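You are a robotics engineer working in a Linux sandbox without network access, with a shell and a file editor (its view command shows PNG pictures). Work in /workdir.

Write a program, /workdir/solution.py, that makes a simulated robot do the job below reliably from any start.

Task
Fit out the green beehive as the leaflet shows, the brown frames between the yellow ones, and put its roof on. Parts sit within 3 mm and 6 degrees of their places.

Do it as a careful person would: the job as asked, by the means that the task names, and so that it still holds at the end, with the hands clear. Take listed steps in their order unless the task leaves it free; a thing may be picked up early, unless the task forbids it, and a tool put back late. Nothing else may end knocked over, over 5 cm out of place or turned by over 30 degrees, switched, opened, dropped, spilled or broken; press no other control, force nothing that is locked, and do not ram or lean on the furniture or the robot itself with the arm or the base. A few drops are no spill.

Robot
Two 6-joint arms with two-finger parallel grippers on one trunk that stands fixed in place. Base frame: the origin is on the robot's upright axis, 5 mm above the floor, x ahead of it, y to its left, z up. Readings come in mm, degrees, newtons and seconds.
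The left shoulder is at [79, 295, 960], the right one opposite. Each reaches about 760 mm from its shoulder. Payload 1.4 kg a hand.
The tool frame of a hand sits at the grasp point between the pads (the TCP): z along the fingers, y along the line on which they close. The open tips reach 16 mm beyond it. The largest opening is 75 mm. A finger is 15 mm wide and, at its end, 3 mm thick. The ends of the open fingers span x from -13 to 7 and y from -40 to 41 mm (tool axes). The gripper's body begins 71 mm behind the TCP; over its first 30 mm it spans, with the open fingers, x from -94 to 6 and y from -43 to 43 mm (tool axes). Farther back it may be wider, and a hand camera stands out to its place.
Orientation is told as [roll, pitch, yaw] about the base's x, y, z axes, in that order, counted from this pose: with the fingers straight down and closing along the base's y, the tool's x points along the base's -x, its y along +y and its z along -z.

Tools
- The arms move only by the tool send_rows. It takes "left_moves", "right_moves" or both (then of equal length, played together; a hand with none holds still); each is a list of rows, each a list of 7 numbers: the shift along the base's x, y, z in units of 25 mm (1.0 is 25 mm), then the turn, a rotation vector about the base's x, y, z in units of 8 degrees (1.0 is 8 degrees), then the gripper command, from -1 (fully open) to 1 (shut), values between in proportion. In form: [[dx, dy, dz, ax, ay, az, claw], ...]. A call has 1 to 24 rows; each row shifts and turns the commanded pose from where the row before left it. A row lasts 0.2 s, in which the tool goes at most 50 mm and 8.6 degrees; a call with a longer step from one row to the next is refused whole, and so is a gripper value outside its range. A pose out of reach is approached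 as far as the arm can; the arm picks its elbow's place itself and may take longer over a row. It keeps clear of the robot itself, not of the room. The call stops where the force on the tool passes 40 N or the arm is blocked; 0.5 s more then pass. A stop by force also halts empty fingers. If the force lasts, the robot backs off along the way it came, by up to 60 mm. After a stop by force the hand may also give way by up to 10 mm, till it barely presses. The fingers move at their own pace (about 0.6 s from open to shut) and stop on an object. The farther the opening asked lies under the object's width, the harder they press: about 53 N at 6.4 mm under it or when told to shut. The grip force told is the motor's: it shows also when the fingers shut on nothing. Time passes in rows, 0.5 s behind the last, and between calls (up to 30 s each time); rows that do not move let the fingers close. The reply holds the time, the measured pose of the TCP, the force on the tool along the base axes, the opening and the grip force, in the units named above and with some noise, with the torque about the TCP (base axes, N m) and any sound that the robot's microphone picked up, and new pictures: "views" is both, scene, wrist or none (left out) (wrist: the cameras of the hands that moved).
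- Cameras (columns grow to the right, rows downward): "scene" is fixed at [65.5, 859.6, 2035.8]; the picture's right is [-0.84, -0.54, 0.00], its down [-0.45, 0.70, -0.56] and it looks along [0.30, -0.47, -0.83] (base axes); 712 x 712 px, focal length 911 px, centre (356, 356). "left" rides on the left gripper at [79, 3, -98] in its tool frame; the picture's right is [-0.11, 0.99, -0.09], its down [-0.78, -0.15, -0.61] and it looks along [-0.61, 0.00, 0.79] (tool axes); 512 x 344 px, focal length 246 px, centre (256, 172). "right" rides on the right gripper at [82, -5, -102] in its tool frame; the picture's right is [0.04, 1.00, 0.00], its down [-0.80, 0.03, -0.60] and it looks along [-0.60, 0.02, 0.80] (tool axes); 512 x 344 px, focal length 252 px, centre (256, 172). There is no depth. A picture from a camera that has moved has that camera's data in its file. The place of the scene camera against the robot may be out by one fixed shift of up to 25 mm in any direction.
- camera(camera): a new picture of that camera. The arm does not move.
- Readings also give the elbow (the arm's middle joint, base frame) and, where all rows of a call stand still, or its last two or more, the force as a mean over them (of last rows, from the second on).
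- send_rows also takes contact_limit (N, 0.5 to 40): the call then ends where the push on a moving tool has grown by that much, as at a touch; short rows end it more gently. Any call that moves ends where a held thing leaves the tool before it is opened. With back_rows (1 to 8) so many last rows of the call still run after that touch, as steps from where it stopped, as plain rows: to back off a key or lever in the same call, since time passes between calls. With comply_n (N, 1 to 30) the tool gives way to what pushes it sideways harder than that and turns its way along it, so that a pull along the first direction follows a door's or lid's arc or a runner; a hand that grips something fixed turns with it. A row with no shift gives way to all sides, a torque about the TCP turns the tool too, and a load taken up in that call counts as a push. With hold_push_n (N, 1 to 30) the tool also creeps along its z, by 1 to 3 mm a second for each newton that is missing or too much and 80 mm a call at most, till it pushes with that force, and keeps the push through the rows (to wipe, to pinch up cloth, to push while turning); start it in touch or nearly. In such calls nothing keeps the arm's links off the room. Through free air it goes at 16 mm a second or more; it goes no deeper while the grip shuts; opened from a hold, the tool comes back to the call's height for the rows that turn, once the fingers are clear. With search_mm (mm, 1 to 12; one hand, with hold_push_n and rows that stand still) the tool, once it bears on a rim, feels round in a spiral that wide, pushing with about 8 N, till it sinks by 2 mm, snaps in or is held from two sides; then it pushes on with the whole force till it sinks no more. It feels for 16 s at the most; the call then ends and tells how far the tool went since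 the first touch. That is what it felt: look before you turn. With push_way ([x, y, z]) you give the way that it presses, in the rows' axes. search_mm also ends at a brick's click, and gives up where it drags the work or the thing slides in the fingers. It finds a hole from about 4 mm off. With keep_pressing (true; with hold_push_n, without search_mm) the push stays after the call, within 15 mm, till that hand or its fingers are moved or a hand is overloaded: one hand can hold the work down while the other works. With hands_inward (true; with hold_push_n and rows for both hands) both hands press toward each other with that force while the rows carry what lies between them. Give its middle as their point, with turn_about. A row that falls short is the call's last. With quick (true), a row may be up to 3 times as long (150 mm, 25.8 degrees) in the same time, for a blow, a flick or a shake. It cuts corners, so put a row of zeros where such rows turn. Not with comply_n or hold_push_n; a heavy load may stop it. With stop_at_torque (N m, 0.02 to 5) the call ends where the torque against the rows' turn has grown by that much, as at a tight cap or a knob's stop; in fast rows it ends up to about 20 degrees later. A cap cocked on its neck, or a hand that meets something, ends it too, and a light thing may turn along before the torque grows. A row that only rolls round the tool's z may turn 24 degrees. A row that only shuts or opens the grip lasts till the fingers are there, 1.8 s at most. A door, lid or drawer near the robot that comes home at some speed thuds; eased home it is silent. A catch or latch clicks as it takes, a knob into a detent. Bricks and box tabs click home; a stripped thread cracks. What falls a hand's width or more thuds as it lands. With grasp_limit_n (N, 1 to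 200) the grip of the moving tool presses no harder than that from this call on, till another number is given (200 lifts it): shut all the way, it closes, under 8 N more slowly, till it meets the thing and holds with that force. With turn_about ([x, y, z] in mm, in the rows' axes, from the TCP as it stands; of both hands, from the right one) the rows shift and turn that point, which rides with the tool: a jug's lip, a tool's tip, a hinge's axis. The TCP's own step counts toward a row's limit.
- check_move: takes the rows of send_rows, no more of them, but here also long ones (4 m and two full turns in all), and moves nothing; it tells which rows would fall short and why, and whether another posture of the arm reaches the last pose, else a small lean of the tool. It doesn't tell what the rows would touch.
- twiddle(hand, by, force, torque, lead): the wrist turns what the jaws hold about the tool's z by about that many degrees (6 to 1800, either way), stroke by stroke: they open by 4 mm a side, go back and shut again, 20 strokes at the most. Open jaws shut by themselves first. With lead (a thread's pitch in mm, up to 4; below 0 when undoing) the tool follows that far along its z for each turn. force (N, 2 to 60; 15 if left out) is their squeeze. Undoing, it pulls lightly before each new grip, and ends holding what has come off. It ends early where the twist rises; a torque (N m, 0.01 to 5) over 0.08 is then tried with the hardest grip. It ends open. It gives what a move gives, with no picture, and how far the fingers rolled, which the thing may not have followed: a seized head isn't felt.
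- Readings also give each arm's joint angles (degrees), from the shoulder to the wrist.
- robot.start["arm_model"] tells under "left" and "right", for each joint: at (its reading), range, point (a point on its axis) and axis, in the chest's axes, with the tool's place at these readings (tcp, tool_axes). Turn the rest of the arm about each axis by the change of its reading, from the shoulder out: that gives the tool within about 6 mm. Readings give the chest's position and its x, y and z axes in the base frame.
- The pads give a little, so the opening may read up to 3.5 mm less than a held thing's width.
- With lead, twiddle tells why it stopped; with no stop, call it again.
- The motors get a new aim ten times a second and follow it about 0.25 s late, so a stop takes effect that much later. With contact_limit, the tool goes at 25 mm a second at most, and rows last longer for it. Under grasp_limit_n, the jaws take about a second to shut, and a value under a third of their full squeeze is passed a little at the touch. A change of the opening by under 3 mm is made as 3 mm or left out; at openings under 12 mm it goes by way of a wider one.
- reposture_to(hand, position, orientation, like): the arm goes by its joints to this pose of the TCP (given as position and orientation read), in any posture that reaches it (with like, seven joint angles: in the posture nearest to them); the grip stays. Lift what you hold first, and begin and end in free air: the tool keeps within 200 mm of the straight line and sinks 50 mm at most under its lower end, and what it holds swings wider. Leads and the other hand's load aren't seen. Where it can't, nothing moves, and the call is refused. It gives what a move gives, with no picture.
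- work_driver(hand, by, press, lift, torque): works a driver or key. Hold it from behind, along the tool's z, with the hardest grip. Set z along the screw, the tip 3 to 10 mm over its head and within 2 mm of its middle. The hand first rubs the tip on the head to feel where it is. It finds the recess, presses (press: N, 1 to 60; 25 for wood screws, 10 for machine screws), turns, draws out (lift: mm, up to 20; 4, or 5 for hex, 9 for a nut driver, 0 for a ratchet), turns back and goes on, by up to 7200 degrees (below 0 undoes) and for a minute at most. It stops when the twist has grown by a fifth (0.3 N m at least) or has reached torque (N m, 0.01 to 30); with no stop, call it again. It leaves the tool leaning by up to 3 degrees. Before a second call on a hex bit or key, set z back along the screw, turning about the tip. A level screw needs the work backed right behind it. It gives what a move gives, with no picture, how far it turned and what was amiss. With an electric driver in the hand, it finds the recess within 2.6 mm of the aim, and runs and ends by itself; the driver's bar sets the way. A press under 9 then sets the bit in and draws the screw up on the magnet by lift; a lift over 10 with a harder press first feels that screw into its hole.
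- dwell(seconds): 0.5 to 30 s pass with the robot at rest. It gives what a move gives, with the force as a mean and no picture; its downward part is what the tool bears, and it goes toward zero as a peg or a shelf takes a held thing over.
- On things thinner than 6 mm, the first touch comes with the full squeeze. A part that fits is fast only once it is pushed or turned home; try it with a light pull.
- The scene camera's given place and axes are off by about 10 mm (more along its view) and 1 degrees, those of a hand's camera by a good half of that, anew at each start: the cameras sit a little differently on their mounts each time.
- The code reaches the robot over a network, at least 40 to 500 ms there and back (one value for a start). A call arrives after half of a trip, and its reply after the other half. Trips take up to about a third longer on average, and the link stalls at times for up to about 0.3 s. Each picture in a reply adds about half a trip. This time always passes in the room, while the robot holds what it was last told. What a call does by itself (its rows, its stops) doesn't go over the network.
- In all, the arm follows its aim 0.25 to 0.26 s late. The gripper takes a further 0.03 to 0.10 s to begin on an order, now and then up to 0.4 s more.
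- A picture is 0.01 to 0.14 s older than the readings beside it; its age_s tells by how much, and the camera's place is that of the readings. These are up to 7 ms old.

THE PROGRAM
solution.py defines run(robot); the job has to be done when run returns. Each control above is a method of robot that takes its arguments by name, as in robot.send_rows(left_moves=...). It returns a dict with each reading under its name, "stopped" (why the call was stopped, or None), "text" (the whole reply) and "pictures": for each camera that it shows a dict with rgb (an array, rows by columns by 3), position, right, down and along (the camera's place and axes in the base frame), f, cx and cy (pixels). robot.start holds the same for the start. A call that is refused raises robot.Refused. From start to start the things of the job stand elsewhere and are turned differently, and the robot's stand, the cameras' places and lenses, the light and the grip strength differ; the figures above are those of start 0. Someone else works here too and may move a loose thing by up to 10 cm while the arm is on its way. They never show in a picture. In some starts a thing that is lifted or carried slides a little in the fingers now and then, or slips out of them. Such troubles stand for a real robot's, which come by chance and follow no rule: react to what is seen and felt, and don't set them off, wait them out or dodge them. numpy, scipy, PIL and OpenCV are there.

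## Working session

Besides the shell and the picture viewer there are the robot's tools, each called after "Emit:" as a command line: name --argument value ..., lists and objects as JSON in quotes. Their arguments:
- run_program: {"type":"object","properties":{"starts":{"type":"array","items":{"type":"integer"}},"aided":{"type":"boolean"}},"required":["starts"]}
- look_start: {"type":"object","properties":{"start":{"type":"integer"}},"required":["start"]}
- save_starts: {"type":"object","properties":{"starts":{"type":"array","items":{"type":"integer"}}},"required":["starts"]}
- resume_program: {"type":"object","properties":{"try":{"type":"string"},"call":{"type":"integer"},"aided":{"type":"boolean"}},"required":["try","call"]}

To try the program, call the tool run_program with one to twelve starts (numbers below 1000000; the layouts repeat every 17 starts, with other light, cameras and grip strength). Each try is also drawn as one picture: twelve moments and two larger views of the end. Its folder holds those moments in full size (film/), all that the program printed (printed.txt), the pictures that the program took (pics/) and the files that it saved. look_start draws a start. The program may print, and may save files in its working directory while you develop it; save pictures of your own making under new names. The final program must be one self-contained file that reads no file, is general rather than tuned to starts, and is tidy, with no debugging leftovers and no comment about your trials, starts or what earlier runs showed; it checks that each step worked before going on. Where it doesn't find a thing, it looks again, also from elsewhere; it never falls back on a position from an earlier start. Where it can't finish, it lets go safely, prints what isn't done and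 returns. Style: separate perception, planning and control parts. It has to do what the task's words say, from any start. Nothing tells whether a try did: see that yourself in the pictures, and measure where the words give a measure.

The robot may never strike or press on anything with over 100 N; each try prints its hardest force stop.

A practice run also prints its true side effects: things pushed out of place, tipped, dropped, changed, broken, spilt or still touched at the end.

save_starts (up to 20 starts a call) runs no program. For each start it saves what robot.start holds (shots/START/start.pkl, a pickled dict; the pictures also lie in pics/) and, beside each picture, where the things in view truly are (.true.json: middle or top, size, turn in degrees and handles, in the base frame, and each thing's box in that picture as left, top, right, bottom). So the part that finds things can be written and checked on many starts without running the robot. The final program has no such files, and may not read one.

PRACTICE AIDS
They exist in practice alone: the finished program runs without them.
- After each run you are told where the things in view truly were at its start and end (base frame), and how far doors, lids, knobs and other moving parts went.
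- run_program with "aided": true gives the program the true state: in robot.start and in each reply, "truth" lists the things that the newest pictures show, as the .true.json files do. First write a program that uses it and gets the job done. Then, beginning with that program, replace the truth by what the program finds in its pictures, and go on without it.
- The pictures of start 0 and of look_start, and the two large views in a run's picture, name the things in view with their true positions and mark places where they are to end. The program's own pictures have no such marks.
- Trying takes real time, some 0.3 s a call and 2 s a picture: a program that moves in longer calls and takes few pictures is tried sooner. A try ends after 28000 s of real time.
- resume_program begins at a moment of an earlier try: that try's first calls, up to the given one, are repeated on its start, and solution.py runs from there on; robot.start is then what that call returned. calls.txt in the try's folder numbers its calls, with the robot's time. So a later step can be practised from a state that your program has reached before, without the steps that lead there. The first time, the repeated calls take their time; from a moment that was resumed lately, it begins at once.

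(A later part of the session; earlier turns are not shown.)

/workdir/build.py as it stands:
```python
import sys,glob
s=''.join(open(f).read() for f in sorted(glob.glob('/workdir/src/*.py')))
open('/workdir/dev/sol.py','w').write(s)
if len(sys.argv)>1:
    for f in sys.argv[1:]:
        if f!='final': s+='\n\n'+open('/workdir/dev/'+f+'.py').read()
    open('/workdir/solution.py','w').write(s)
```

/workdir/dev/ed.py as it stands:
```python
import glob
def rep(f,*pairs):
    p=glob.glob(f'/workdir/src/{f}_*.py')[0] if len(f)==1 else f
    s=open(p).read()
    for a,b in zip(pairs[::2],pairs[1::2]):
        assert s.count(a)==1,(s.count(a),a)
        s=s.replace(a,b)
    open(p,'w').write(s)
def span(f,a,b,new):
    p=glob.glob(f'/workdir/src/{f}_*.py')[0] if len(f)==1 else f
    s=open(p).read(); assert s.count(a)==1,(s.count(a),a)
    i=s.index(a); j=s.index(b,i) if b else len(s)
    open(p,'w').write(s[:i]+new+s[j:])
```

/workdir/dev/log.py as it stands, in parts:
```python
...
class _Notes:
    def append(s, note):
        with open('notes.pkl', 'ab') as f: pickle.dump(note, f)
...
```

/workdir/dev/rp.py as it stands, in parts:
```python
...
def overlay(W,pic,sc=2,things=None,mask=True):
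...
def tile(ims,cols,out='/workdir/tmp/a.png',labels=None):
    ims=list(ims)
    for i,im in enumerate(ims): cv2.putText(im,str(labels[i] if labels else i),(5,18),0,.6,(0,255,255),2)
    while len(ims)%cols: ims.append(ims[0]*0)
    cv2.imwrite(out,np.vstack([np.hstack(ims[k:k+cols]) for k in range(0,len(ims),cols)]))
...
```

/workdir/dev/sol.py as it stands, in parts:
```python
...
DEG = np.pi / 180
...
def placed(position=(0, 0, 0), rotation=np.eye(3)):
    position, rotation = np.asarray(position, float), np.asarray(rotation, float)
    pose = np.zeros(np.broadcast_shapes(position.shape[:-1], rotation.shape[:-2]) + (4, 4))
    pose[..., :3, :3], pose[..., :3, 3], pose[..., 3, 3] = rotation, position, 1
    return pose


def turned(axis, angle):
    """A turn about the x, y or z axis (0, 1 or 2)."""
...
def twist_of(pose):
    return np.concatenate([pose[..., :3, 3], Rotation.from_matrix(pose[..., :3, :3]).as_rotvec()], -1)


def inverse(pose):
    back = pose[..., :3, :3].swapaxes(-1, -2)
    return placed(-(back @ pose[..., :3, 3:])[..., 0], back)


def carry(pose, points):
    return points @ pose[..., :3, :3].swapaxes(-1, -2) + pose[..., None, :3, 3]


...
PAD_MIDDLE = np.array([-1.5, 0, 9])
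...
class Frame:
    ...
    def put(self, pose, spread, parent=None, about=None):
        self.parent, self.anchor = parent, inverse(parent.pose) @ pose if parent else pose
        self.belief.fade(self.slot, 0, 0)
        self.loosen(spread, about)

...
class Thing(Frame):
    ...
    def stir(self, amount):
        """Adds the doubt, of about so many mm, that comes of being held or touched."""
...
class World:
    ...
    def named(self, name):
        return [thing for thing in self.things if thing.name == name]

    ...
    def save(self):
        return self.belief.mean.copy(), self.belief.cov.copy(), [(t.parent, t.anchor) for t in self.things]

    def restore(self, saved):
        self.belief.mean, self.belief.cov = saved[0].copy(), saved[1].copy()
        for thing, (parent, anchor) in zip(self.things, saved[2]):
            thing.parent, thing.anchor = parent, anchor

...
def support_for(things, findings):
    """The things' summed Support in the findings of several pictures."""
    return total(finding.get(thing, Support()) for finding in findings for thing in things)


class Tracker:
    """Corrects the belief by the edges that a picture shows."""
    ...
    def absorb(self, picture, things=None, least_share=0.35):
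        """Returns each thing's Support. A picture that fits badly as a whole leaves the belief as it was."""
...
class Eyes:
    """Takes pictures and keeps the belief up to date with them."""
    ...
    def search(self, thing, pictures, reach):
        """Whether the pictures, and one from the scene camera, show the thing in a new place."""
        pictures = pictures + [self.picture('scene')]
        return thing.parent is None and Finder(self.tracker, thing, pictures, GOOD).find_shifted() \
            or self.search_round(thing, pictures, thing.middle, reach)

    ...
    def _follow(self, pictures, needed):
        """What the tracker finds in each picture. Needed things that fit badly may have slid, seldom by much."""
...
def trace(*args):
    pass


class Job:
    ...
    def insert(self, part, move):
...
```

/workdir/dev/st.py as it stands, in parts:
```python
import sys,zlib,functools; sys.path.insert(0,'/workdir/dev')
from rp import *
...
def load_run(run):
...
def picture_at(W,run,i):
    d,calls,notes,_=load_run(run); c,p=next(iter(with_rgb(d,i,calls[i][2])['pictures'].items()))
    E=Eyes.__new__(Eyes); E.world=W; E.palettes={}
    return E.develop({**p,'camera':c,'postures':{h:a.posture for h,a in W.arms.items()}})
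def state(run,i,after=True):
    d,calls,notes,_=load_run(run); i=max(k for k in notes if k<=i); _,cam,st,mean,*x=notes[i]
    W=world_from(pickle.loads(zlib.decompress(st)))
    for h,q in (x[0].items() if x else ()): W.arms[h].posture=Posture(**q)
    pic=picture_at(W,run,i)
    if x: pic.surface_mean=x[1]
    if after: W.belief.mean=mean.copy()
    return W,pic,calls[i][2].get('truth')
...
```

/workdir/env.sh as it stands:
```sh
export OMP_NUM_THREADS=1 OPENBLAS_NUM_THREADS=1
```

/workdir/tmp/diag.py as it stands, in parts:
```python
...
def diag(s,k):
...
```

```bash
cd /workdir; sed -n '/^class Support/,/^class Inventory/p' src/d_vision.py; grep -n "def stir" -A22 src/c_belief.py; grep -n "def put" -A16 src/c_belief.py
```

```text
class Support:
    """How many edge points of a thing were expected in the lit parts of a picture, and how many were found."""
    expected: float = 0.0
    found: float = 0.0

    def __add__(self, other):
        return Support(self.expected + other.expected, self.found + other.found)

    @property
    def share(self):
        return self.found / (self.expected + 2)

    @property
    def merit(self):
        return self.found - 0.6 * self.expected

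    def under(self, share):
        return self.expected > 20 and self.share < share

    def beats(self, other, margin=0.08):
        return self.share > max(other.share + margin, 0.55) and self.found > other.found + 40 * margin


def total(supports):
    return sum(supports, Support())


def support_for(things, findings):
    """The things' summed Support in the findings of several pictures."""
    return total(finding.get(thing, Support()) for finding in findings for thing in things)


class Tracker:
    """Corrects the belief by the edges that a picture shows."""

    def __init__(self, world):
        self.world, self.belief = world, world.belief
        self.random = np.random.default_rng(0)

    def outlines(self, picture, things, **manner):
        camera, poses = picture.pose, {thing: thing.pose for thing in self.world.known()}
        outlines = [Outline(picture, camera, thing, poses[thing], poses.items(), **manner) for thing in things]
        return [outline for outline in outlines if outline.weights.sum() > 4]

    def absorb(self, picture, things=None, least_share=0.35):
        """Returns each thing's Support. A picture that fits badly as a whole leaves the belief as it was."""
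        with self.world.at(picture.postures):
            outlines = self.outlines(picture, things or self.world.known())
            links = {outline.thing: self._link(picture, outline.thing) for outline in outlines}
            doubts = {outline.thing: self._doubt(outline, links[outline.thing]) for outline in outlines}
            before, supports, things = self.belief.mean.copy(), {}, list(links)
            if not things:
                return supports
            if max(doubts.values()) > 4:
                self._align_roughly(picture, {thing: links[thing] for thing in things if doubts[thing] > 3},
                                    max(doubts.values()))
            for reach in (7, 3):
                matches = [Matches(outline, reach) for outline in self.outlines(picture, things)]
                for blur in np.geomspace(0.45 * reach, 0.8, 5):
                    gain = self._step(picture, matches, links, blur, before, supports)
                things = [thing for thing in things if supports.get(thing, Support()).share > 0.25]
            if total(supports.values()).share > least_share:
                self.belief.cov = (gain + gain.T) / 2
            else:
                self.belief.mean = before
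            return supports

    def _link(self, picture, thing):
        """How the thing's pose against the camera, about its middle, and its size go with the unknowns."""
        motion = adjoint(inverse(thing.middle_pose)) @ (thing.jacobian() - picture.carrier.jacobian())
        return np.vstack([motion, self.belief.columns(thing.scale_slot, [[1]])])

    def _doubt(self, outline, link):
        """By about how many pixels the outline may be off."""
        thing, picture = outline.thing, outline.picture
        variances = np.diag(link @ self.belief.cov @ link.T)
        spread = np.sqrt(variances[:3].sum() + variances[3:].sum() * thing.shape.radius ** 2 / 2)
        return spread * picture.focal / max(length(thing.middle - picture.pose[:3, 3]), thing.shape.radius)

    def _align_roughly(self, picture, links, doubt):
        """Moves the mean to the best of many draws from the belief, drawn ever closer round the best."""
        values, vectors = np.linalg.eigh(self.belief.cov)
        root, view = vectors * np.sqrt(np.maximum(values, 0)), inverse(picture.pose)
        spread, best = 1.2, np.zeros((1, len(root)))
        outlines = self.outlines(picture, list(links), width=4, spacing=9)
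        while spread * doubt > 1.5:
            draws = np.vstack([best, np.resize(best, (400, len(root)))
                               + spread * self.random.normal(size=(400, len(root))) @ root.T])
            scores = np.zeros(len(draws))
            for outline in outlines:
                thing, changes = outline.thing, draws @ links[outline.thing].T
                points = outline.points * (thing.scale + changes[:, 6:, None]) - thing.shape.middle * thing.scale
                pixels = picture.pixels(carry(view @ thing.middle_pose @ moved(changes[:, :6]), points))
                scores += rough_scores(outline, pixels, np.clip(0.4 * spread * doubt, 2.5, 8))
            spread, best = 0.6 * spread, draws[np.argsort(-scores)[:8]]
        self.belief.mean = self.belief.mean + best[0]

    def _step(self, picture, all_matches, links, blur, before, supports):
        """One Gauss-Newton step of the Kalman update; returns the covariance that would follow."""
        belief, view = self.belief, inverse(picture.pose)
        information, push = np.zeros_like(belief.cov), np.zeros_like(before)
        for matches in all_matches:
            outline, thing = matches.outline, matches.outline.thing
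            to_camera, arms = view @ thing.middle_pose, (outline.points - thing.shape.middle) * thing.scale
            seen = carry(to_camera, arms)
            misses, weights = matches.pull(picture.pixels(seen), blur)
            supports[thing] = Support(outline.weights @ matches.lit, weights @ matches.lit)
            slopes = matches.slopes(seen) @ to_camera[:3, :3]
            slopes = np.c_[slopes, np.cross(arms, slopes), (slopes * outline.points).sum(1)]
            weighted = slopes.T * weights / blur ** 2
            # The edge points of one thing err together by this much, however many they are.
            common = (0.15 + 0.2 * length(to_camera[:3, 3]) / picture.focal) \
                / np.r_[1, 1, 1, [thing.shape.radius] * 3, thing.shape.radius / 2]
            weighted = links[thing].T @ np.linalg.solve(np.eye(7) + weighted @ slopes * common ** 2, weighted)
            information += weighted @ slopes @ links[thing]
            push += weighted @ misses
        gain = np.linalg.solve(np.eye(len(before)) + belief.cov @ information, belief.cov)
        belief.mean = before + gain @ (push + information @ (belief.mean - before))
        return gain


WORK_AREA = np.array([[200.0, -620], [860, 680]])
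UPRIGHT = np.eye(4)[None]


def around(point, reach):
    return point[:2] + np.array([[-reach], [reach]])


class Finder:
    """Looks in some pictures for a thing, with all that rests in it, where the belief does not have it."""

    CELL = 5.0
    FREEDOM = np.array([1, 1, 0, 0, 0, 1])

    def __init__(self, tracker, thing, pictures, least_share=0.6):
        self.world, self.tracker, self.thing, self.least_share = tracker.world, tracker, thing, least_share
        self.step = 2 + thing.shape.radius / 18
        self.doubt = self.FREEDOM * np.repeat((self.step, 6), 3)
        start = self.world.save()
        thing.put(np.eye(4), np.zeros(6))
        self.group = {member: member.pose for member in self.world.family(thing)}
        self.world.restore(start)
        self.scene = [(other, other.pose) for other in self.world.known() if other not in self.group]
        self.cameras = {}
        for picture in pictures:
            with self.world.at(picture.postures):
                self.cameras[picture] = picture.pose
        self.world.restore(start)

    def find(self, area=WORK_AREA, rests=UPRIGHT, beacon=None):
        """Puts the thing where the pictures show it and returns True, or changes nothing.

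        `rests` are the ways in which it may lie on the table. It is sought where the colour of `beacon`
        shows, which is the thing itself or the one in its middle.
        """
        fits = []
        for guess, views in self._guesses(area, rests, beacon or self.thing):
            about = placed(carry(guess, self.thing.shape.core[None] * self.thing.scale)[0])
            fits += [self._fit(pose, views) for pose in (guess, about @ turned(2, np.pi) @ inverse(about) @ guess)]
            if max(support.share for support, _ in fits) > FINE:
                break
        return self._take_best(fits)

    def find_shifted(self):
        """Like `find`, for a thing that somebody has pushed along the table."""
        rest, spacing = self.thing.pose, 10 * self.step
        shifts = np.arange(-round(110 / spacing), round(110 / spacing) + 1) * spacing
        guesses = [self._best_pose(self.thing.middle + shift, rest, [0]) for shift in grid(shifts, shifts, [0])]
        return self._take_best([self._fit(pose, views) for score, pose, views in
                                sorted(guesses, key=lambda guess: -guess[0])[:2] if score > 0.1])

    def find_at(self, poses):
        """Like `find`, for a thing that must be very near one of some poses."""
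        self.doubt, self.least_share = self.doubt / 3, POOR
        return self._take_best([self._fit(pose, self._best_views(pose[:3, 3])) for pose in poses])

    def _on_ground(self, points):
        return points * (1, 1, 0)

    def _take_best(self, fits):
        least_found = max(15, self.thing.shape.radius * min(len(self.cameras) / 4, 1))
        fits = [fit for fit in fits if fit[0].share > self.least_share and fit[0].found > least_found]
        if fits:
            self.world.restore(max(fits, key=lambda fit: fit[0].merit)[1])
            for member in self.group:
                member.misses = 0
        return bool(fits)

    def _fit(self, guess, views):
        """The support that a guess finds, and the belief that would follow from it. Any one view may mislead."""
        world, thing, start = self.world, self.thing, self.world.save()
        best, pose, fitted = Support(), guess, start
        for turn in range(3):
            thing.put(pose if turn == 2 else guess, np.zeros(6))
            thing.loosen(self.doubt, placed(thing.middle))
            support = total(total(self.tracker.absorb(picture, list(self.group)).values())
                            for picture in views[turn:] + views[:turn])
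            if support.found > best.found:
                best, pose, fitted = support, thing.pose, world.save()
            world.restore(start)
            if not POOR < best.share < FINE:
                break
        return Support() if self._fill(pose, views) < 0.3 or self._is_impossible(pose) else best, fitted

    def _fill(self, pose, views):
        """From 0 to 1: how well the colours within the outline are those of the thing."""
        thing, votes = self.thing, [0]
        points = carry(pose, grid(*np.linspace(*thing.shape.bounds, 9)[1:-1].T) * thing.scale)
        for picture in views:
            camera = self.cameras[picture]
            seen = points[picture.shows(carry(inverse(camera), points))]
            rays = unit(seen - camera[:3, 3])
            far, behind, _ = cast_rays(camera[:3, 3], rays, self.scene)
            near, surfaces, _ = cast_rays(camera[:3, 3], rays, [(member, pose @ place)
                                                                for member, place in self.group.items()])
            votes += list(picture.rather(picture.looks_at(seen, camera), surfaces, behind)[near < far - 1])
        return np.mean(votes)

    def _is_impossible(self, pose):
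        twins = [place for other, place in self.scene if other.shape.radius == self.thing.shape.radius]
        return any(overlap(self.thing, pose, other, place) > 3 for other, place in self.scene) \
            or any(length((pose - place)[:3, 3]) < 10 for place in twins)

    def _guesses(self, area, rests, beacon):
        """Likely poses, the better ones sooner, each with the pictures that show it well."""
        ranked = [self._spots(beacon, rest @ self.group[beacon], area) for rest in rests]
        for first in range(0, 12, 3):
            guesses = [self._best_pose(spot, rest) for rest, spots in zip(rests, ranked)
                       for spot in spots[first:first + 3]]
            for score, pose, views in sorted(guesses, key=lambda guess: -guess[0])[:3]:
                if score > 0.1:
                    yield pose, views

    def _spots(self, thing, pose, area):
        """Places where the colour of the thing's first solid shows at that solid's height."""
        shape, surface = thing.shape, 2 * thing.shape.material[0]
        corners = carry(pose, grid(*zip(shape.low[0], shape.high[0])) * thing.scale)
        xs, ys = (np.arange(low, high, self.CELL) for low, high in area.T)
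        points = self._on_ground(grid(xs, ys, [0])) + corners[:, 2].max() * Z
        votes, counts = np.zeros(len(points)), np.full(len(points), 0.5)
        for picture, camera in self.cameras.items():
            index = np.flatnonzero(picture.shows(carry(inverse(camera), points)))
            ways = points[index] - camera[:3, 3]
            depths, behind, _ = cast_rays(camera[:3, 3], unit(ways), self.scene)
            looks, open_to_view = picture.looks_at(points[index], camera), depths > length(ways) - 3
            own = np.maximum(picture.likeness(looks, surface), 0.5 * picture.likeness(looks, surface + 1))
            votes[index] += open_to_view * own / (own + 2 * picture.likeness(looks, behind) + 0.1)
            counts[index] += open_to_view
        size = np.sqrt(np.ptp(corners[:, :2], axis=0).prod())
        inner, outer = (np.divide(*(cv2.GaussianBlur(sums.reshape(len(xs), -1), (0, 0), blur / self.CELL).ravel()
                                    for sums in (votes, counts))) for blur in (size / 3, size))
        # The more of the kit is known, the less likely the rest lies far outside of it.
        beyond = self.world.overhang(points) - 40 * (len(self.world.things) - len(self.scene))
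        heat, spots = (inner - outer) * np.interp(beyond, (0, 100), (1, 0.3)), []
        while len(spots) < 12 and heat.max() > 0.006:
            spots.append(points[heat.argmax()])
            heat[length(points - spots[-1]) < 0.5 * size + 15] = 0
        return spots

    def _best_views(self, spot):
        """Four pictures that show the spot large, and from different sides."""
        pictures, cameras = list(self.cameras), np.array(list(self.cameras.values()))
        round_it = spot + grid((-1, 0, 1), (-1, 0, 1), [0]) * self.thing.shape.radius / 2
        ways = cameras[:, :3, 3] - spot
        worth = np.array([picture.sees(round_it, camera, self.scene).mean() ** 2 * picture.focal
                          for picture, camera in self.cameras.items()]) / length(ways) * (0.5 + unit(ways)[:, 2])
        views = []
        while len(views) < 4 and worth.max() > 0:
            views.append(pictures[worth.argmax()])
            worth *= np.minimum(length(unit(ways) - unit(ways)[worth.argmax()]) / 0.7, 1)
        return views

    def _best_pose(self, spot, rest, headings=np.arange(0, 360, 15) * DEG):
        """Tries the headings and a grid of shifts round the spot."""
        shape, views, step = self.thing.shape, self._best_views(spot), self.step
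        shifts = grid(range(-5, 6), range(-5, 6), [0]) * step
        rest = placed(carry(rest, shape.core[None] * self.thing.scale)[0] * (-1, -1, 0)) @ rest
        symmetric = (shape.kind == POST).all() and abs(rest[2, 2]) > 0.9
        best, foot = (0, None, views), np.median(self._on_ground(spot + shifts), 0)
        for heading in headings[:1 if symmetric else None]:
            pose = placed(foot) @ turned(2, heading) @ rest
            members = [(member, pose @ place) for member, place in self.group.items()]
            found, expected = np.zeros(len(shifts)), 6
            for picture in views[:3]:
                camera = self.cameras[picture]
                width = np.clip(0.8 * step * picture.focal / length(spot - camera[:3, 3]), 2.5, 7)
                for member, place in members:
                    outline = Outline(picture, camera, member, place, members + self.scene, width, 2 * width)
                    if len(outline.points):
                        seen = carry(inverse(camera), carry(place, outline.points * member.scale) + shifts[:, None])
                        found += rough_scores(outline, picture.pixels(seen), width)
                        expected += outline.weights.sum()
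            if found.max() / expected > best[0]:
                best = found.max() / expected, placed(shifts[found.argmax()]) @ pose, views
        return best


class FallenFinder(Finder):
    """Looks for a thing that may lie on any of its sides, and on other things."""

    FREEDOM = np.array([1, 1, 1, 1.3, 1.3, 1])

    def find_lying(self, area):
        thing = self.thing
        rests = [placed(-carry(turn, thing.skin)[:, 2].min() * Z) @ turn for turn in thing.shape.rests()]
        if not self.find(area, rests):
            return False
        thing.put(thing.pose, np.full(6, 1.5), self.world.bearer(thing, thing.pose, -2.5), placed(thing.middle))
        return True

    def _is_impossible(self, pose):
        return super()._is_impossible(pose) or not self.world.could_rest(self.thing, pose)

    def _on_ground(self, points):
        sky = points.mean(0) + 1e4 * Z
        rays = unit(points - sky)
        return sky + rays * np.minimum(cast_rays(sky, rays, self.scene)[0], -sky[2] / rays[:, 2])[:, None]


class Inventory:
112:    def stir(self, amount):
113-        """Adds the doubt, of about so many mm, that comes of being held or touched."""
114-        if isinstance(self.parent, ArmModel):
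115-            self.loosen(amount * np.array([1, 0.3, 1, 0.5, 1.5, 0.5]), self.parent.pose @ placed(PAD_MIDDLE))
116-        else:
117-            tips, turns = 0.5 * (self.parent is not None), 45 / self.shape.radius
118-            self.loosen(amount * np.array([1, 1, tips, tips * turns, tips * turns, turns]), placed(self.middle))
119-
120-
121-def overlap(first, first_pose, second, second_pose):
122-    """How deep two things at these poses reach into each other; below 0, how far they are apart."""
123-    pairs = (first, first_pose), (second, second_pose)
124-    return -min(solid.shape.distance(carry(inverse(place) @ pose, thing.skin) / solid.scale).min()
125-                for (thing, pose), (solid, place) in (pairs, pairs[::-1]))
126-
127-
128-@dataclass
129-class Posture:
130-    joints: np.ndarray
131-    gap: float
132-    play: float = 0.0  # where in its free play the first joint lies, from -1 to 1
133-    strain: np.ndarray = 0.0  # the torques that the joints bear beside the arm's weight
134-
65:    def put(self, pose, spread, parent=None, about=None):
66-        self.parent, self.anchor = parent, inverse(parent.pose) @ pose if parent else pose
67-        self.belief.fade(self.slot, 0, 0)
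68-        self.loosen(spread, about)
69-
70-    def loosen(self, spread, about=None):
71-        """Adds doubt, in mm and degrees, along the axes of `about`; else along the world's axes."""
72-        about = placed(self.pose[:3, 3]) if about is None else about
73-        root = adjoint(inverse(self.pose) @ about) * np.multiply(spread, [1, 1, 1, DEG, DEG, DEG])
74-        self.belief.fade(self.slot, 1, root @ root.T)
75-
76-
77-class Thing(Frame):
78-    def __init__(self, belief, name, scale_slot):
79-        super().__init__(belief)
80-        self.name, self.scale_slot = name, scale_slot
81-        self.misses = 0
```

```bash
cd /workdir; cat > tmp/rf.py <<'E'
import glob,re
out=[]
for f in sorted(glob.glob('/workdir/runs/0[12][0189]_*/trace.txt')):
    m=None
    for l in open(f):
        if ' MOVE ' in l: m=l if "'roof'" in l else None
        if m and 'lifted' in l:
            a=m.split("'")[3].split(); v=re.search(r'\[(.*?)\]',l).group(1).split()
            out.append((round(float(a[2][1:])),a[0],v[4],f.split('start')[1].split('/')[0]))
print(' '.join(f'{a}/{b}:{c}({d})' for a,b,c,d in sorted(out,key=lambda o:abs(o[0]))))
E
python tmp/rf.py
```

```text
0/l44:0.2(1003) 0/l56:0.2(66) 0/r28:0.2(66) 0/l28:0.0(67) 0/l32:-0.1(62) 0/l40:-0.3(63) 0/l28:-1.2(70) 0/r48:-0.1(70) 0/l52:0.2(72) 0/l28:-0.3(75) 0/r56:-0.2(75) 0/l24:2.7(76) 0/r48:-0.0(76) 0/l24:-0.1(77) 0/r-36:-0.1(77) 0/l12:-0.0(78) 0/r40:-0.3(78) 0/l40:-0.1(79) 0/r-36:-0.4(79) 0/l40:0.3(80) 0/l16:-0.3(81) 0/l56:-0.0(83) 0/r44:0.2(83) 0/l32:0.1(84) 0/l56:-0.1(85) 0/l16:-0.2(86) 0/l28:-0.0(87) 0/r48:0.0(87) 0/l44:0.2(88) 0/l52:-0.3(89) 0/l56:-0.2(100) 0/r32:0.2(100) 0/l32:0.5(101) 0/l32:0.1(91) 0/l16:-0.5(92) 0/l24:0.0(93) 0/r52:0.2(93) 0/l36:0.1(94) 0/r-36:0.2(94) 0/l12:0.1(95) 0/l44:-0.5(96) 0/r-36:0.3(96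) 0/l40:-0.3(97) 0/l12:-0.2(98) 14/l28:0.2(1002) 15/l60:-0.3(1000) 15/l64:-1.0(65) -15/l64:0.1(65) 15/l56:0.0(82) 15/l60:-0.5(90) -15/r60:0.2(95) 15/l60:-0.1(99) -16/r64:-0.2(62) 16/r64:-0.9(86) 16/r56:-0.5(92) 28/l48:0.3(1001) 30/l60:-2.4(90)
```

```bash
cd /workdir; . ./env.sh; cd dev; python - <<'E'
from ed import rep, span
rep('d', """                trial = [self.tracker.absorb(picture) for picture in pictures]
""", """                worst_first = np.argsort([support_for(slid, [each]).merit for each in findings])
                trial = {i: self.tracker.absorb(pictures[i]) for i in worst_first}
                trial = [trial[i] for i in sorted(trial)]
""")
E
cd ..; python build.py; cat > tmp/fo.py <<'E'
# re-run _follow on logged pictures: run i j name
import sys; sys.path.insert(0,'/workdir/dev')
from st import *
run=sys.argv[1].replace('_','_start'); idx=eval(sys.argv[2])
for seed in range(4):
    W,p,_=state(run,idx[0],False); pics=[]
    for i in idx:
        pics.append(picture_at(W,run,i)); pics[-1].surface_mean=load_run(run)[2][i][5]
    E=Eyes.__new__(Eyes); E.world=W; E.tracker=Tracker(W); E.tracker.random=np.random.default_rng(seed)
    t=next((t for t in W.named(sys.argv[3]) if isinstance(t.parent,ArmModel)),W[sys.argv[3]]); p0=t.pose
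    f=E._follow(pics,[t,W['hive']])
    print([f'{x[t].share:.2f}/{x[t].expected:.0f}' for x in f if t in x],(twist_of(inverse(p0)@t.pose)/np.repeat((1,DEG),3)).round(1))
tile([overlay(W,p,1.2,mask=False) for p in pics],2)
E
python tmp/fo.py 021_90 '(932,933)' roof
```

```text
['0.68/151', '0.80/370'] [ -8.3  13.2 -12.8   0.6  -3.3  -1.4]
['0.59/166', '0.68/362'] [ -6.    7.4 -14.3   0.6  -3.5  -1.5]
['0.65/150', '0.80/372'] [ -7.6  14.8 -12.2   0.7  -3.3  -1.4]
['0.69/160', '0.80/370'] [ -8.4  12.6 -13.2   0.7  -3.3  -1.4]
```

View /workdir/tmp/a.png

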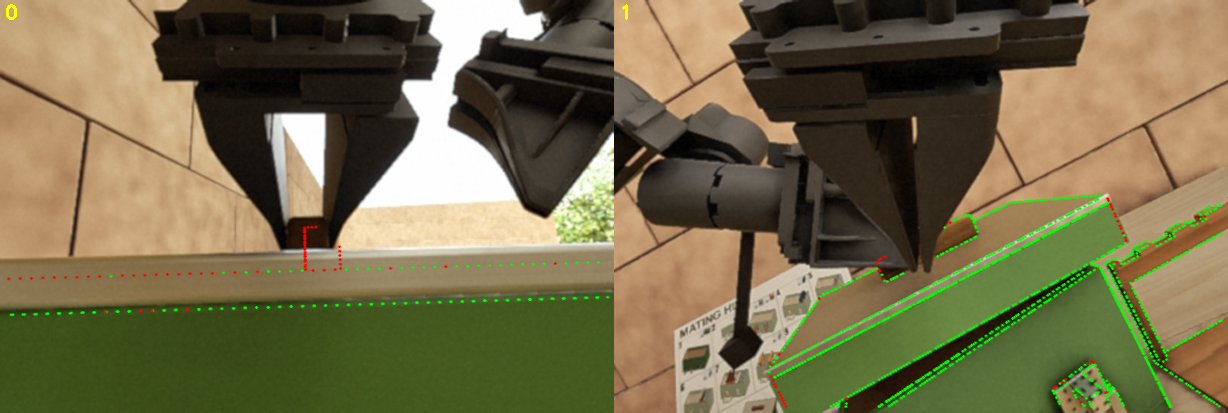

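```bash
cd /workdir; . ./env.sh; cat > tmp/fo2.py <<'E'
import sys; sys.path.insert(0,'/workdir/dev')
from st import *
run='021_start90'; idx=(932,933)
W,p,_=state(run,idx[0],False); pics=[]
for i in idx:
    pics.append(picture_at(W,run,i)); pics[-1].surface_mean=load_run(run)[2][i][5]
T=Tracker(W); t=W['roof']; st=W.save(); p0=t.pose; arm=t.parent; res=[]
print('pad in roof',carry(inverse(p0)@arm.pose,PAD_MIDDLE[None]), 'sd',np.sqrt(np.diag(W.belief.cov))[t.slot])
for ang in (-9,-6,-3,0,3,6):
  for dz in (0,-6,-12):
    W.restore(st); c=placed(carry(inverse(p0)@arm.pose,PAD_MIDDLE[None])[0])
    t.put(p0@c@turned(1,ang*DEG)@placed(dz*Z)@inverse(c),np.zeros(6),arm); t.stir(2)
    f=[T.absorb(p) for p in pics[::-1]][::-1]; s=support_for([t],f)
    res.append((s.merit,ang,dz,[f'{x[t].share:.2f}/{x[t].expected:.0f}' for x in f if t in x],(twist_of(inverse(p0)@t.pose)/np.repeat((1,DEG),3)).round(1),carry(inverse(t.pose)@arm.pose,PAD_MIDDLE[None]).round(1),W.save()))
res.sort(key=lambda r:-r[0])
for r in res[:6]: print(*r[:-1])
W.restore(res[0][-1]); tile([overlay(W,p,1.2,mask=False) for p in pics],2)
E
python tmp/fo2.py
```

```text
pad in roof [[26.68  0.44 48.14]] sd [0.91 0.56 0.5  0.   0.01 0.01]
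39.27476083533173 3 0 ['0.73/144', '0.65/362'] [ -4.6   6.2 -11.7   0.6  -3.2  -1.6] [[30.  -0.2 55. ]]
37.68955903635435 -9 0 ['0.71/150', '0.65/364'] [ -3.7   6.4 -13.9   0.5  -3.2  -2. ] [[30.6 -0.2 55. ]]
37.39440362324791 -6 0 ['0.71/150', '0.65/365'] [ -4.1   6.2 -13.8   0.3  -3.1  -2.1] [[30.9 -0.  54.7]]
33.24796679334395 -3 0 ['0.69/148', '0.65/366'] [ -4.8   6.5 -13.3   0.4  -3.2  -1.7] [[30.4 -0.1 54.9]]
27.29896956952217 0 0 ['0.67/147', '0.64/362'] [ -2.5   6.  -13.2   0.4  -2.9  -2.8] [[30.3  0.1 54.5]]
26.54744593266497 6 0 ['0.72/134', '0.62/358'] [  0.4   0.9 -11.3  -1.9  -3.2  -1.6] [[28.5 -0.2 54.6]]/workdir/tmp/fo2.py:8: RuntimeWarning: invalid value encountered in sqrt
  print('pad in roof',carry(inverse(p0)@arm.pose,PAD_MIDDLE[None]), 'sd',np.sqrt(np.diag(W.belief.cov))[t.slot])
```

View /workdir/tmp/a.png

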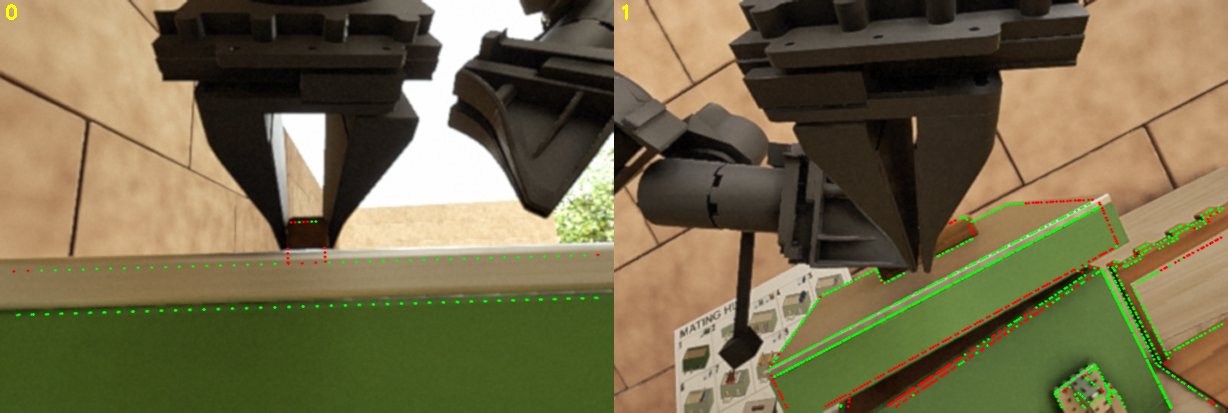

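```bash
cd /workdir; . ./env.sh; cat > tmp/ev <<'E'
#!/bin/bash
grep "MOVE\|SETBACK\|SEATED\|sought\|HEARD\|shifted\|hauled" /workdir/runs/${1/_/_start}/trace.txt | awk -v a=${2:-0} -v b=${3:-99999} '$1>=a && $1<=b' | sed 's/  */ /g; s/ cpu.*//; s/\(SEATED[^]]*]\).*/\1/; s/; the commanded.*//' | cut -c1-${4:-110}
E
chmod +x tmp/ev; tmp/ev 021_91 250 | grep -v "frame\|exclu" | head -60
```

```text
266 SEATED vent slide [-0.1 -0.0 0.0 0.2 -0.0 -0.3]
266 MOVE ('feeder', 'l48 w2 [21.5 0.0 69.7]', 2.0, 'seat')
344 SEATED feeder [-0.2 0.2 0.0 0.1 0.0 0.5]
344 MOVE ('float', 'l52 w11 [0.0 0.0 64.9]', 3.5, 'seat')
391 SEATED float [0.6 -0.4 -0.2 0.0 0.0 -0.0]
841 sought vent slide 0.75/52 True [488. 73. 50.]
841 SEATED vent slide [0.2 -0.4 -0.1 0.3 0.0 -0.1]
848 sought float 0.27/51 False [568. 93. 88.]
859 sought float 0.44/114 False [568. 92. 88.]
906 SEATED float [1.8 -2.1 -0.3 -0.0 -0.4 -0.2]
906 SETBACK the float does not sit right
926 MOVE ('float', 'r48 w11 [0.0 0.0 65.1]', 4.5, 'seat')
954 SEATED float [0.6 -0.2 0.1 0.0 0.0 -0.0]
979 sought float 0.64/56 True [568. 91. 89.]
979 SEATED float [1.9 -3.1 0.0 -0.4 -1.1 -0.0]
979 SETBACK the float does not sit right
979 MOVE ('float', 'r48 w11 [0.0 0.0 65.0]', 4.6, 'seat')
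999 shifted? hive 3 True [-1. -1. -0.]
1008 SEATED float [0.2 -0.2 0.0 -0.0 -0.0 0.0]
1024 sought vent slide 0.74/52 True [487. 72. 50.]
1024 SEATED vent slide [0.1 -0.8 -0.1 0.1 -0.1 0.0]
1042 MOVE ('crown board', 'r-8 w15 [0.0 0.0 18.9]', 9.9, 'table')
1066 MOVE ('crown board', 'l48 w15 [0.0 0.0 18.9]', 2.0, 'seat')
1110 SEATED crown board [-0.4 -0.1 0.1 0.0 -0.0 0.0]
1110 MOVE ('feed bung', 'l36 w38 [0.0 0.0 20.4]', 2.6, 'seat')
1138 shifted? hive 3 True [1. 4. 0.]
1199 SEATED feed bung [0.3 -1.8 0.5 0.5 -0.5 0.0]
1210 sought crown board 0.80/353 True [529. 159. 143.]
1210 SEATED crown board [-0.4 -0.9 0.2 -0.1 0.1 0.1]
1210 MOVE ('cell plug', 'l-40 w30 [0.0 0.0 20.4]', 1.1, 'seat')
1255 SEATED cell plug [0.1 -0.8 0.2 0.0 -0.5 -0.0]
1265 MOVE ('roof', 'l32 w16 [0.0 0.0 50.9]', 0.7, 'seat')
1320 SEATED roof [-0.2 -0.1 0.2 0.3 -0.0 -0.1]
1338 sought vent slide 0.72/48 True [488. 73. 50.]
1338 SEATED vent slide [0.1 -0.3 -0.1 0.0 -0.0 -0.1]
```

```bash
cd /workdir; . ./env.sh; tmp/t 021_91 820 1042 110 | grep -v "lined\|hover"; cat tmp/zoom.py; python - <<'E'
import sys; sys.path.insert(0,'/workdir/dev')
from st import *
d,calls,notes,ev=load_run('021_start91')
print([ (i,notes[i][1][0]) for i in sorted(notes) if 820<i<1045])
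E
```

```text
821 examine 0.79/46 0.81/44
821 SEATED honey frame [-0.0 0.3 0.1 -0.0 0.0 -0.2] hive:81/225,79/197
841 examine 0.73/57 0.75/52
841 sought vent slide 0.75/52 True [488. 73. 50.]
841 SEATED vent slide [0.2 -0.4 -0.1 0.3 0.0 -0.1] hive:76/416,75/305,82/295
847 examine 0.35/60 0.27/51
848 sought float 0.27/51 False [568. 93. 88.]
858 examine 0.43/115 0.44/114
859 sought float 0.44/114 False [568. 92. 88.]
906 SEATED float [1.8 -2.1 -0.3 -0.0 -0.4 -0.2] hive:78/401,26/318,77/448,79/277,80/244,53/346 feede:67/48,33/
906 SETBACK the float does not sit right
915 examine 0.61/229 0.61/238
916 sought brood frame 0.61/238 False [501. 208. 78.]
926 examine 0.68/412 0.68/415
926 sought brood frame 0.68/415 True [501. 208. 78.]
926 SEATED brood frame [0.2 0.2 0.1 0.1 -0.2 -0.0] hive:79/324,76/336,80/511,83/343,82/382,82/403
926 MOVE ('float', 'r48 w11 [0.0 0.0 65.1]', 4.5, 'seat')
937 before grasp [-0.9 -0.3 0.8 -0.0 -0.3 0.1] gap 18.8 hive:88/128 feede:- float:-
939 lifted [1.1 -0.0 0.5 0.0 0.0 -0.0] gap 10.4 float:-
939 lookout [-14. 27. 53. 82. -14. -97.]
949 centred [-0.6 0.3 1.2] [0.0 0.6 -0.1] max 1.4 hive:88/123,78/255 float:-,-
954 examine 0.32/6 0.44/7
954 SEATED float [0.6 -0.2 0.1 0.0 0.0 -0.0] hive:85/192,79/274 feede:79/29,64/18
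970 examine 0.67/207 0.67/208
970 sought brood frame 0.67/208 True [519. 180. 78.]
970 SEATED brood frame [0.3 -0.5 -0.1 0.1 -0.1 0.1] hive:81/326,76/353,56/390
979 examine 0.64/56 0.30/54
979 sought float 0.64/56 True [568. 91. 89.]
979 SEATED float [1.9 -3.1 0.0 -0.4 -1.1 -0.0] hive:80/346,78/473,80/356 feede:66/110,61/27,64/16 float:20/30,
979 SETBACK the float does not sit right
979 MOVE ('float', 'r48 w11 [0.0 0.0 65.0]', 4.6, 'seat')
992 before grasp [0.8 -0.3 1.0 0.0 0.1 0.0] gap 18.6 hive:88/126 feede:- float:-
994 lifted [0.7 0.0 0.8 0.0 0.0 0.0] gap 10.4 float:-
994 lookout [ 6. 47. 56. 72. -42. 62.]
999 shifted? hive 3 True [-1. -1. -0.]
1003 centred [-0.4 -0.4 0.9] [-0.0 0.4 -0.4] max 1.0 hive:87/79,72/304 float:-,-
1008 examine 0.56/15 0.59/15
1008 SEATED float [0.2 -0.2 0.0 -0.0 -0.0 0.0] hive:85/189,73/347 feede:73/44,65/25
1024 examine 0.73/58 0.74/52
1024 sought vent slide 0.74/52 True [487. 72. 50.]
1024 SEATED vent slide [0.1 -0.8 -0.1 0.1 -0.1 0.0] hive:80/499,79/298,77/289
1031 examine 0.58/242 0.62/227
1032 sought brood frame 0.62/227 False [501. 208. 78.]
1042 examine 0.69/425 0.69/425
1042 sought brood frame 0.69/425 True [501. 208. 78.]
1042 SEATED brood frame [1.0 0.3 0.3 -0.1 -0.6 -0.1] hive:78/364,77/377,77/365,82/363,81/369,83/329
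1042 MOVE ('crown board', 'r-8 w15 [0.0 0.0 18.9]', 9.9, 'table')
import sys; sys.path.insert(0,'/workdir/dev')
from st import *
name=sys.argv[1]; R=float(sys.argv[2]); ims=[]
for a in sys.argv[3:]:
    run,i=a.split(':'); W,pic,_=state(run.replace('_','_start'),int(i))
    t=min(W.named(name),key=lambda t:min(length(t.middle-a.pose[:3,3]) for a in W.arms.values())); s=carry(inverse(pic.pose),t.middle[None]); p=pic.pixels(s)[0]; r=R*pic.focal/s[0,2]; sc=min(190/r,9)
    im=overlay(W,pic,sc,mask=False); im=cv2.copyMakeBorder(im,400,400,400,400,0); c=((p+.5)*sc).astype(int)
    if isinstance(pic.carrier,ArmModel): c=(pic.size*sc).astype(int)-c
    c=np.clip(c,-200,pic.size*sc+200).astype(int)+400; ims.append(im[c[1]-190:c[1]+190,c[0]-190:c[0]+190].copy())
tile(ims,min(4,len(ims)),labels=sys.argv[3:])
[(821, 'l'), (827, 'l'), (830, 'l'), (833, 'l'), (836, 'l'), (838, 'l'), (841, 'l'), (843, 'l'), (845, 'l'), (847, 'l'), (853, 'r'), (855, 'r'), (858, 'r'), (911, 'l'), (913, 'l'), (915, 'l'), (921, 'r'), (924, 'r'), (926, 'r'), (930, 'r'), (933, 'r'), (935, 'r'), (937, 'r'), (939, 'r'), (943, 'r'), (944, 'l'), (948, 'r'), (949, 'l'), (953, 'r'), (954, 'l'), (958, 'l'), (960, 'l'), (963, 'l'), (966, 'l'), (968, 'l'), (970, 'l'), (973, 'l'), (976, 'l'), (979, 'l'), (985, 'r'), (988, 'r'), (990, 'r'), (992, 'r'), (994, 'r'), (997, 'r'), (998, 'l'), (1002, 'r'), (1003, 'l'), (1007, 'r'), (1008, 'l'), (1013, 'l'), (1015, 'l'), (1018, 'l'), (1020, 'l'), (1022, 'l'), (1024, 'l'), (1027, 'l'), (1029, 'l'), (1031, 'l'), (1036, 'r'), (1039, 'r'), (1042, 'r')]
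```

```bash
cd /workdir; . ./env.sh; python tmp/zoom.py float 70 021_91:845 021_91:858 021_91:976 021_91:979 021_91:1015 021_91:1022 021_91:1039 021_91:1042
```

```text
(no output)
```

View /workdir/tmp/a.png

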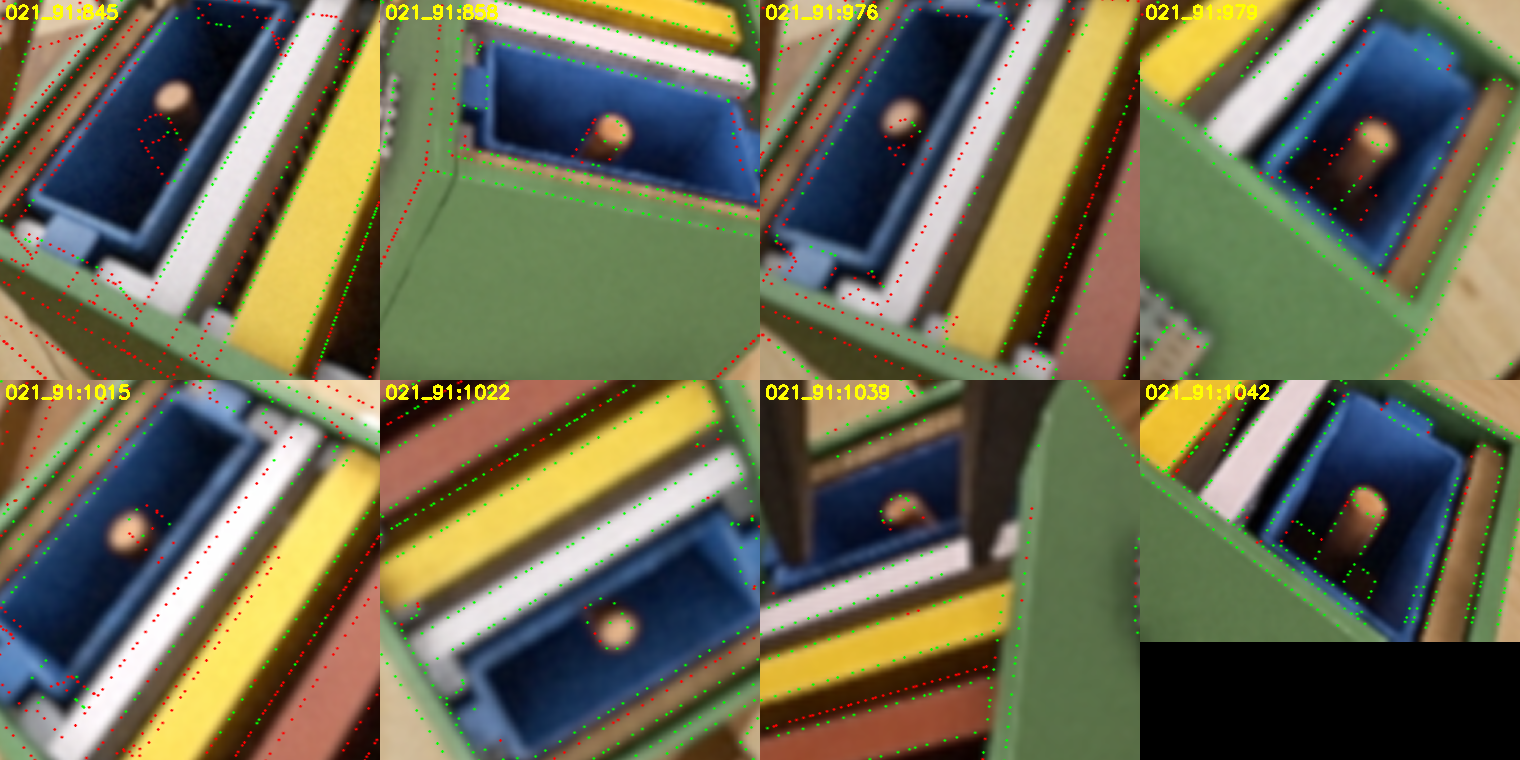

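```bash
cd /workdir; . ./env.sh; tmp/ev 021_97 885; tmp/t 021_97 1060 1300 100 | grep -v "lined\|hover" | grep "home\|stroke\|centr\|caught"
```

```text
888 SEATED feed bung [-0.6 -0.0 0.5 -1.3 -0.1 -0.0]
888 MOVE ('cell plug', 'l-28 w32 [0.0 0.0 21.9]', 0.4, 'seat')
900 shifted? cell plug 2 False [0. 0. 0.]
903 shifted? cell plug 2 False [0. 0. 0.]
909 HEARD/STOPPED thud stopped in row 16 (left hand): the held thing left the tool
910 SETBACK the left arm was stopped: stopped in row 16 (left hand): the held thing left the tool
918 sought cell plug 0.06/65 True [493. -89. 13.]
918 MOVE ('cell plug', 'l-44 w32 [0.0 0.0 21.9]', 13.1, 'seat')
930 shifted? cell plug 2 False [0. 0. 0.]
950 SETBACK the cell plug is not where it was
960 sought crown board 0.38/133 False [539. 79. 154.]
969 sought crown board 0.66/360 True [539. 79. 154.]
977 sought cell plug 0.42/71 False [528. 139. 308.]
977 MOVE ('cell plug', 'l-45 w32 [-0.7 0.4 26.3]', 1.7, 'seat')
1057 SEATED cell plug [0.9 -0.8 -0.0 0.1 0.2 -0.0]
1067 MOVE ('roof', 'l40 w17 [0.0 0.0 54.8]', 1.8, 'seat')
1116 SETBACK the roof does not go home
1134 sought feed bung 0.51/112 False [593. 7. 152.]
1145 sought feed bung 0.52/113 False [593. 7. 152.]
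1145 SEATED feed bung [-0.3 0.1 -0.1 -0.8 0.0 -0.0]
1145 MOVE ('roof', 'l42 w20 [1.7 -1.1 55.0]', 2.0, 'seat')
1176 SETBACK the roof does not go home
1194 sought entrance slide 0.82/76 True [441. 105. 54.]
1194 SEATED entrance slide [-0.1 0.1 -0.0 0.1 0.0 -0.1]
1194 MOVE ('roof', 'l44 w20 [1.7 -1.2 59.7]', 5.1, 'seat')
1246 SEATED roof [0.5 -0.2 1.9 0.1 -1.6 0.2]
1262 sought landing board 0.83/50 True [428. 100. 19.]
1262 SEATED landing board [0.1 -0.4 0.1 -0.1 -0.0 0.1]
1270 sought entrance slide 0.78/50 True [441. 105. 54.]
1270 SEATED entrance slide [-0.1 0.1 -0.1 0.2 0.0 -0.1]
1279 sought vent slide 0.80/53 True [472. -1. 54.]
1279 SEATED vent slide [-0.5 0.1 -0.0 -0.1 0.0 -0.6]
1290 sought roof 0.73/708 True [540. 80. 170.]
1290 SEATED roof [0.5 -0.6 0.8 -0.0 -0.6 0.2]
1103 stroke [-0.0 1.2 7.7] [0.5 -0.0 -0.0] max 8.5 hive:-,83/24 roof:68/147,85/284
1106 home None [0.9 1.4 7.6] [0.4 0.0 0.2] max 8.2 hive:-,84/25 roof:68/144,85/281
1109 home 0 [1.2 1.0 8.0] [0.9 -0.4 0.0] max 10.2 hive:-,84/25 roof:69/142,85/286
1112 home 2 [-0.8 1.1 7.4] [1.1 0.2 0.0] max 9.3 hive:-,83/24 roof:68/146,85/282
1115 home 5 [-0.2 1.3 5.8] [0.6 1.6 0.3] max 10.5 hive:-,83/21 roof:69/146,86/289
1116 SETBACK the roof does not go home
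1163 stroke [1.4 1.3 7.9] [0.3 0.1 -0.2] max 8.5 hive:-,85/35 roof:68/152,85/261
1166 home None [1.3 1.6 8.5] [0.6 -0.6 0.0] max 10.8 hive:-,86/37 roof:68/152,85/258
1169 home 0 [1.4 1.3 8.7] [0.9 -0.8 -0.0] max 11.9 hive:-,86/37 roof:69/152,85/256
1172 home 2 [0.3 1.5 7.7] [0.8 -0.2 0.1] max 9.4 hive:-,85/35 roof:69/152,85/264
1175 home 5 [-0.2 1.3 5.7] [0.9 1.5 0.2] max 10.8 hive:-,85/31 roof:68/149,85/262
1176 SETBACK the roof does not go home
1220 stroke [1.2 1.4 11.0] [0.1 0.0 0.1] max 11.2 hive:-,80/18 roof:69/149,83/300
1229 stroke [1.0 0.8 7.5] [0.1 -0.3 0.1] max 8.3 hive:-,80/16 roof:69/148,83/288
1232 home None [1.6 0.9 6.8] [0.3 -0.1 -0.1] max 7.4 hive:-,80/16 roof:71/147,84/285
1235 home 0 [1.3 0.3 7.3] [0.8 -0.6 0.0] max 9.8 hive:-,79/15 roof:72/144,82/278
1238 home 2 [-0.9 0.4 5.8] [0.8 0.1 0.1] max 7.2 hive:-,79/15 roof:72/141,83/278
1241 home 5 [0.2 0.5 2.7] [0.8 1.1 0.3] max 6.5 hive:-,78/13 roof:71/141,83/268
```

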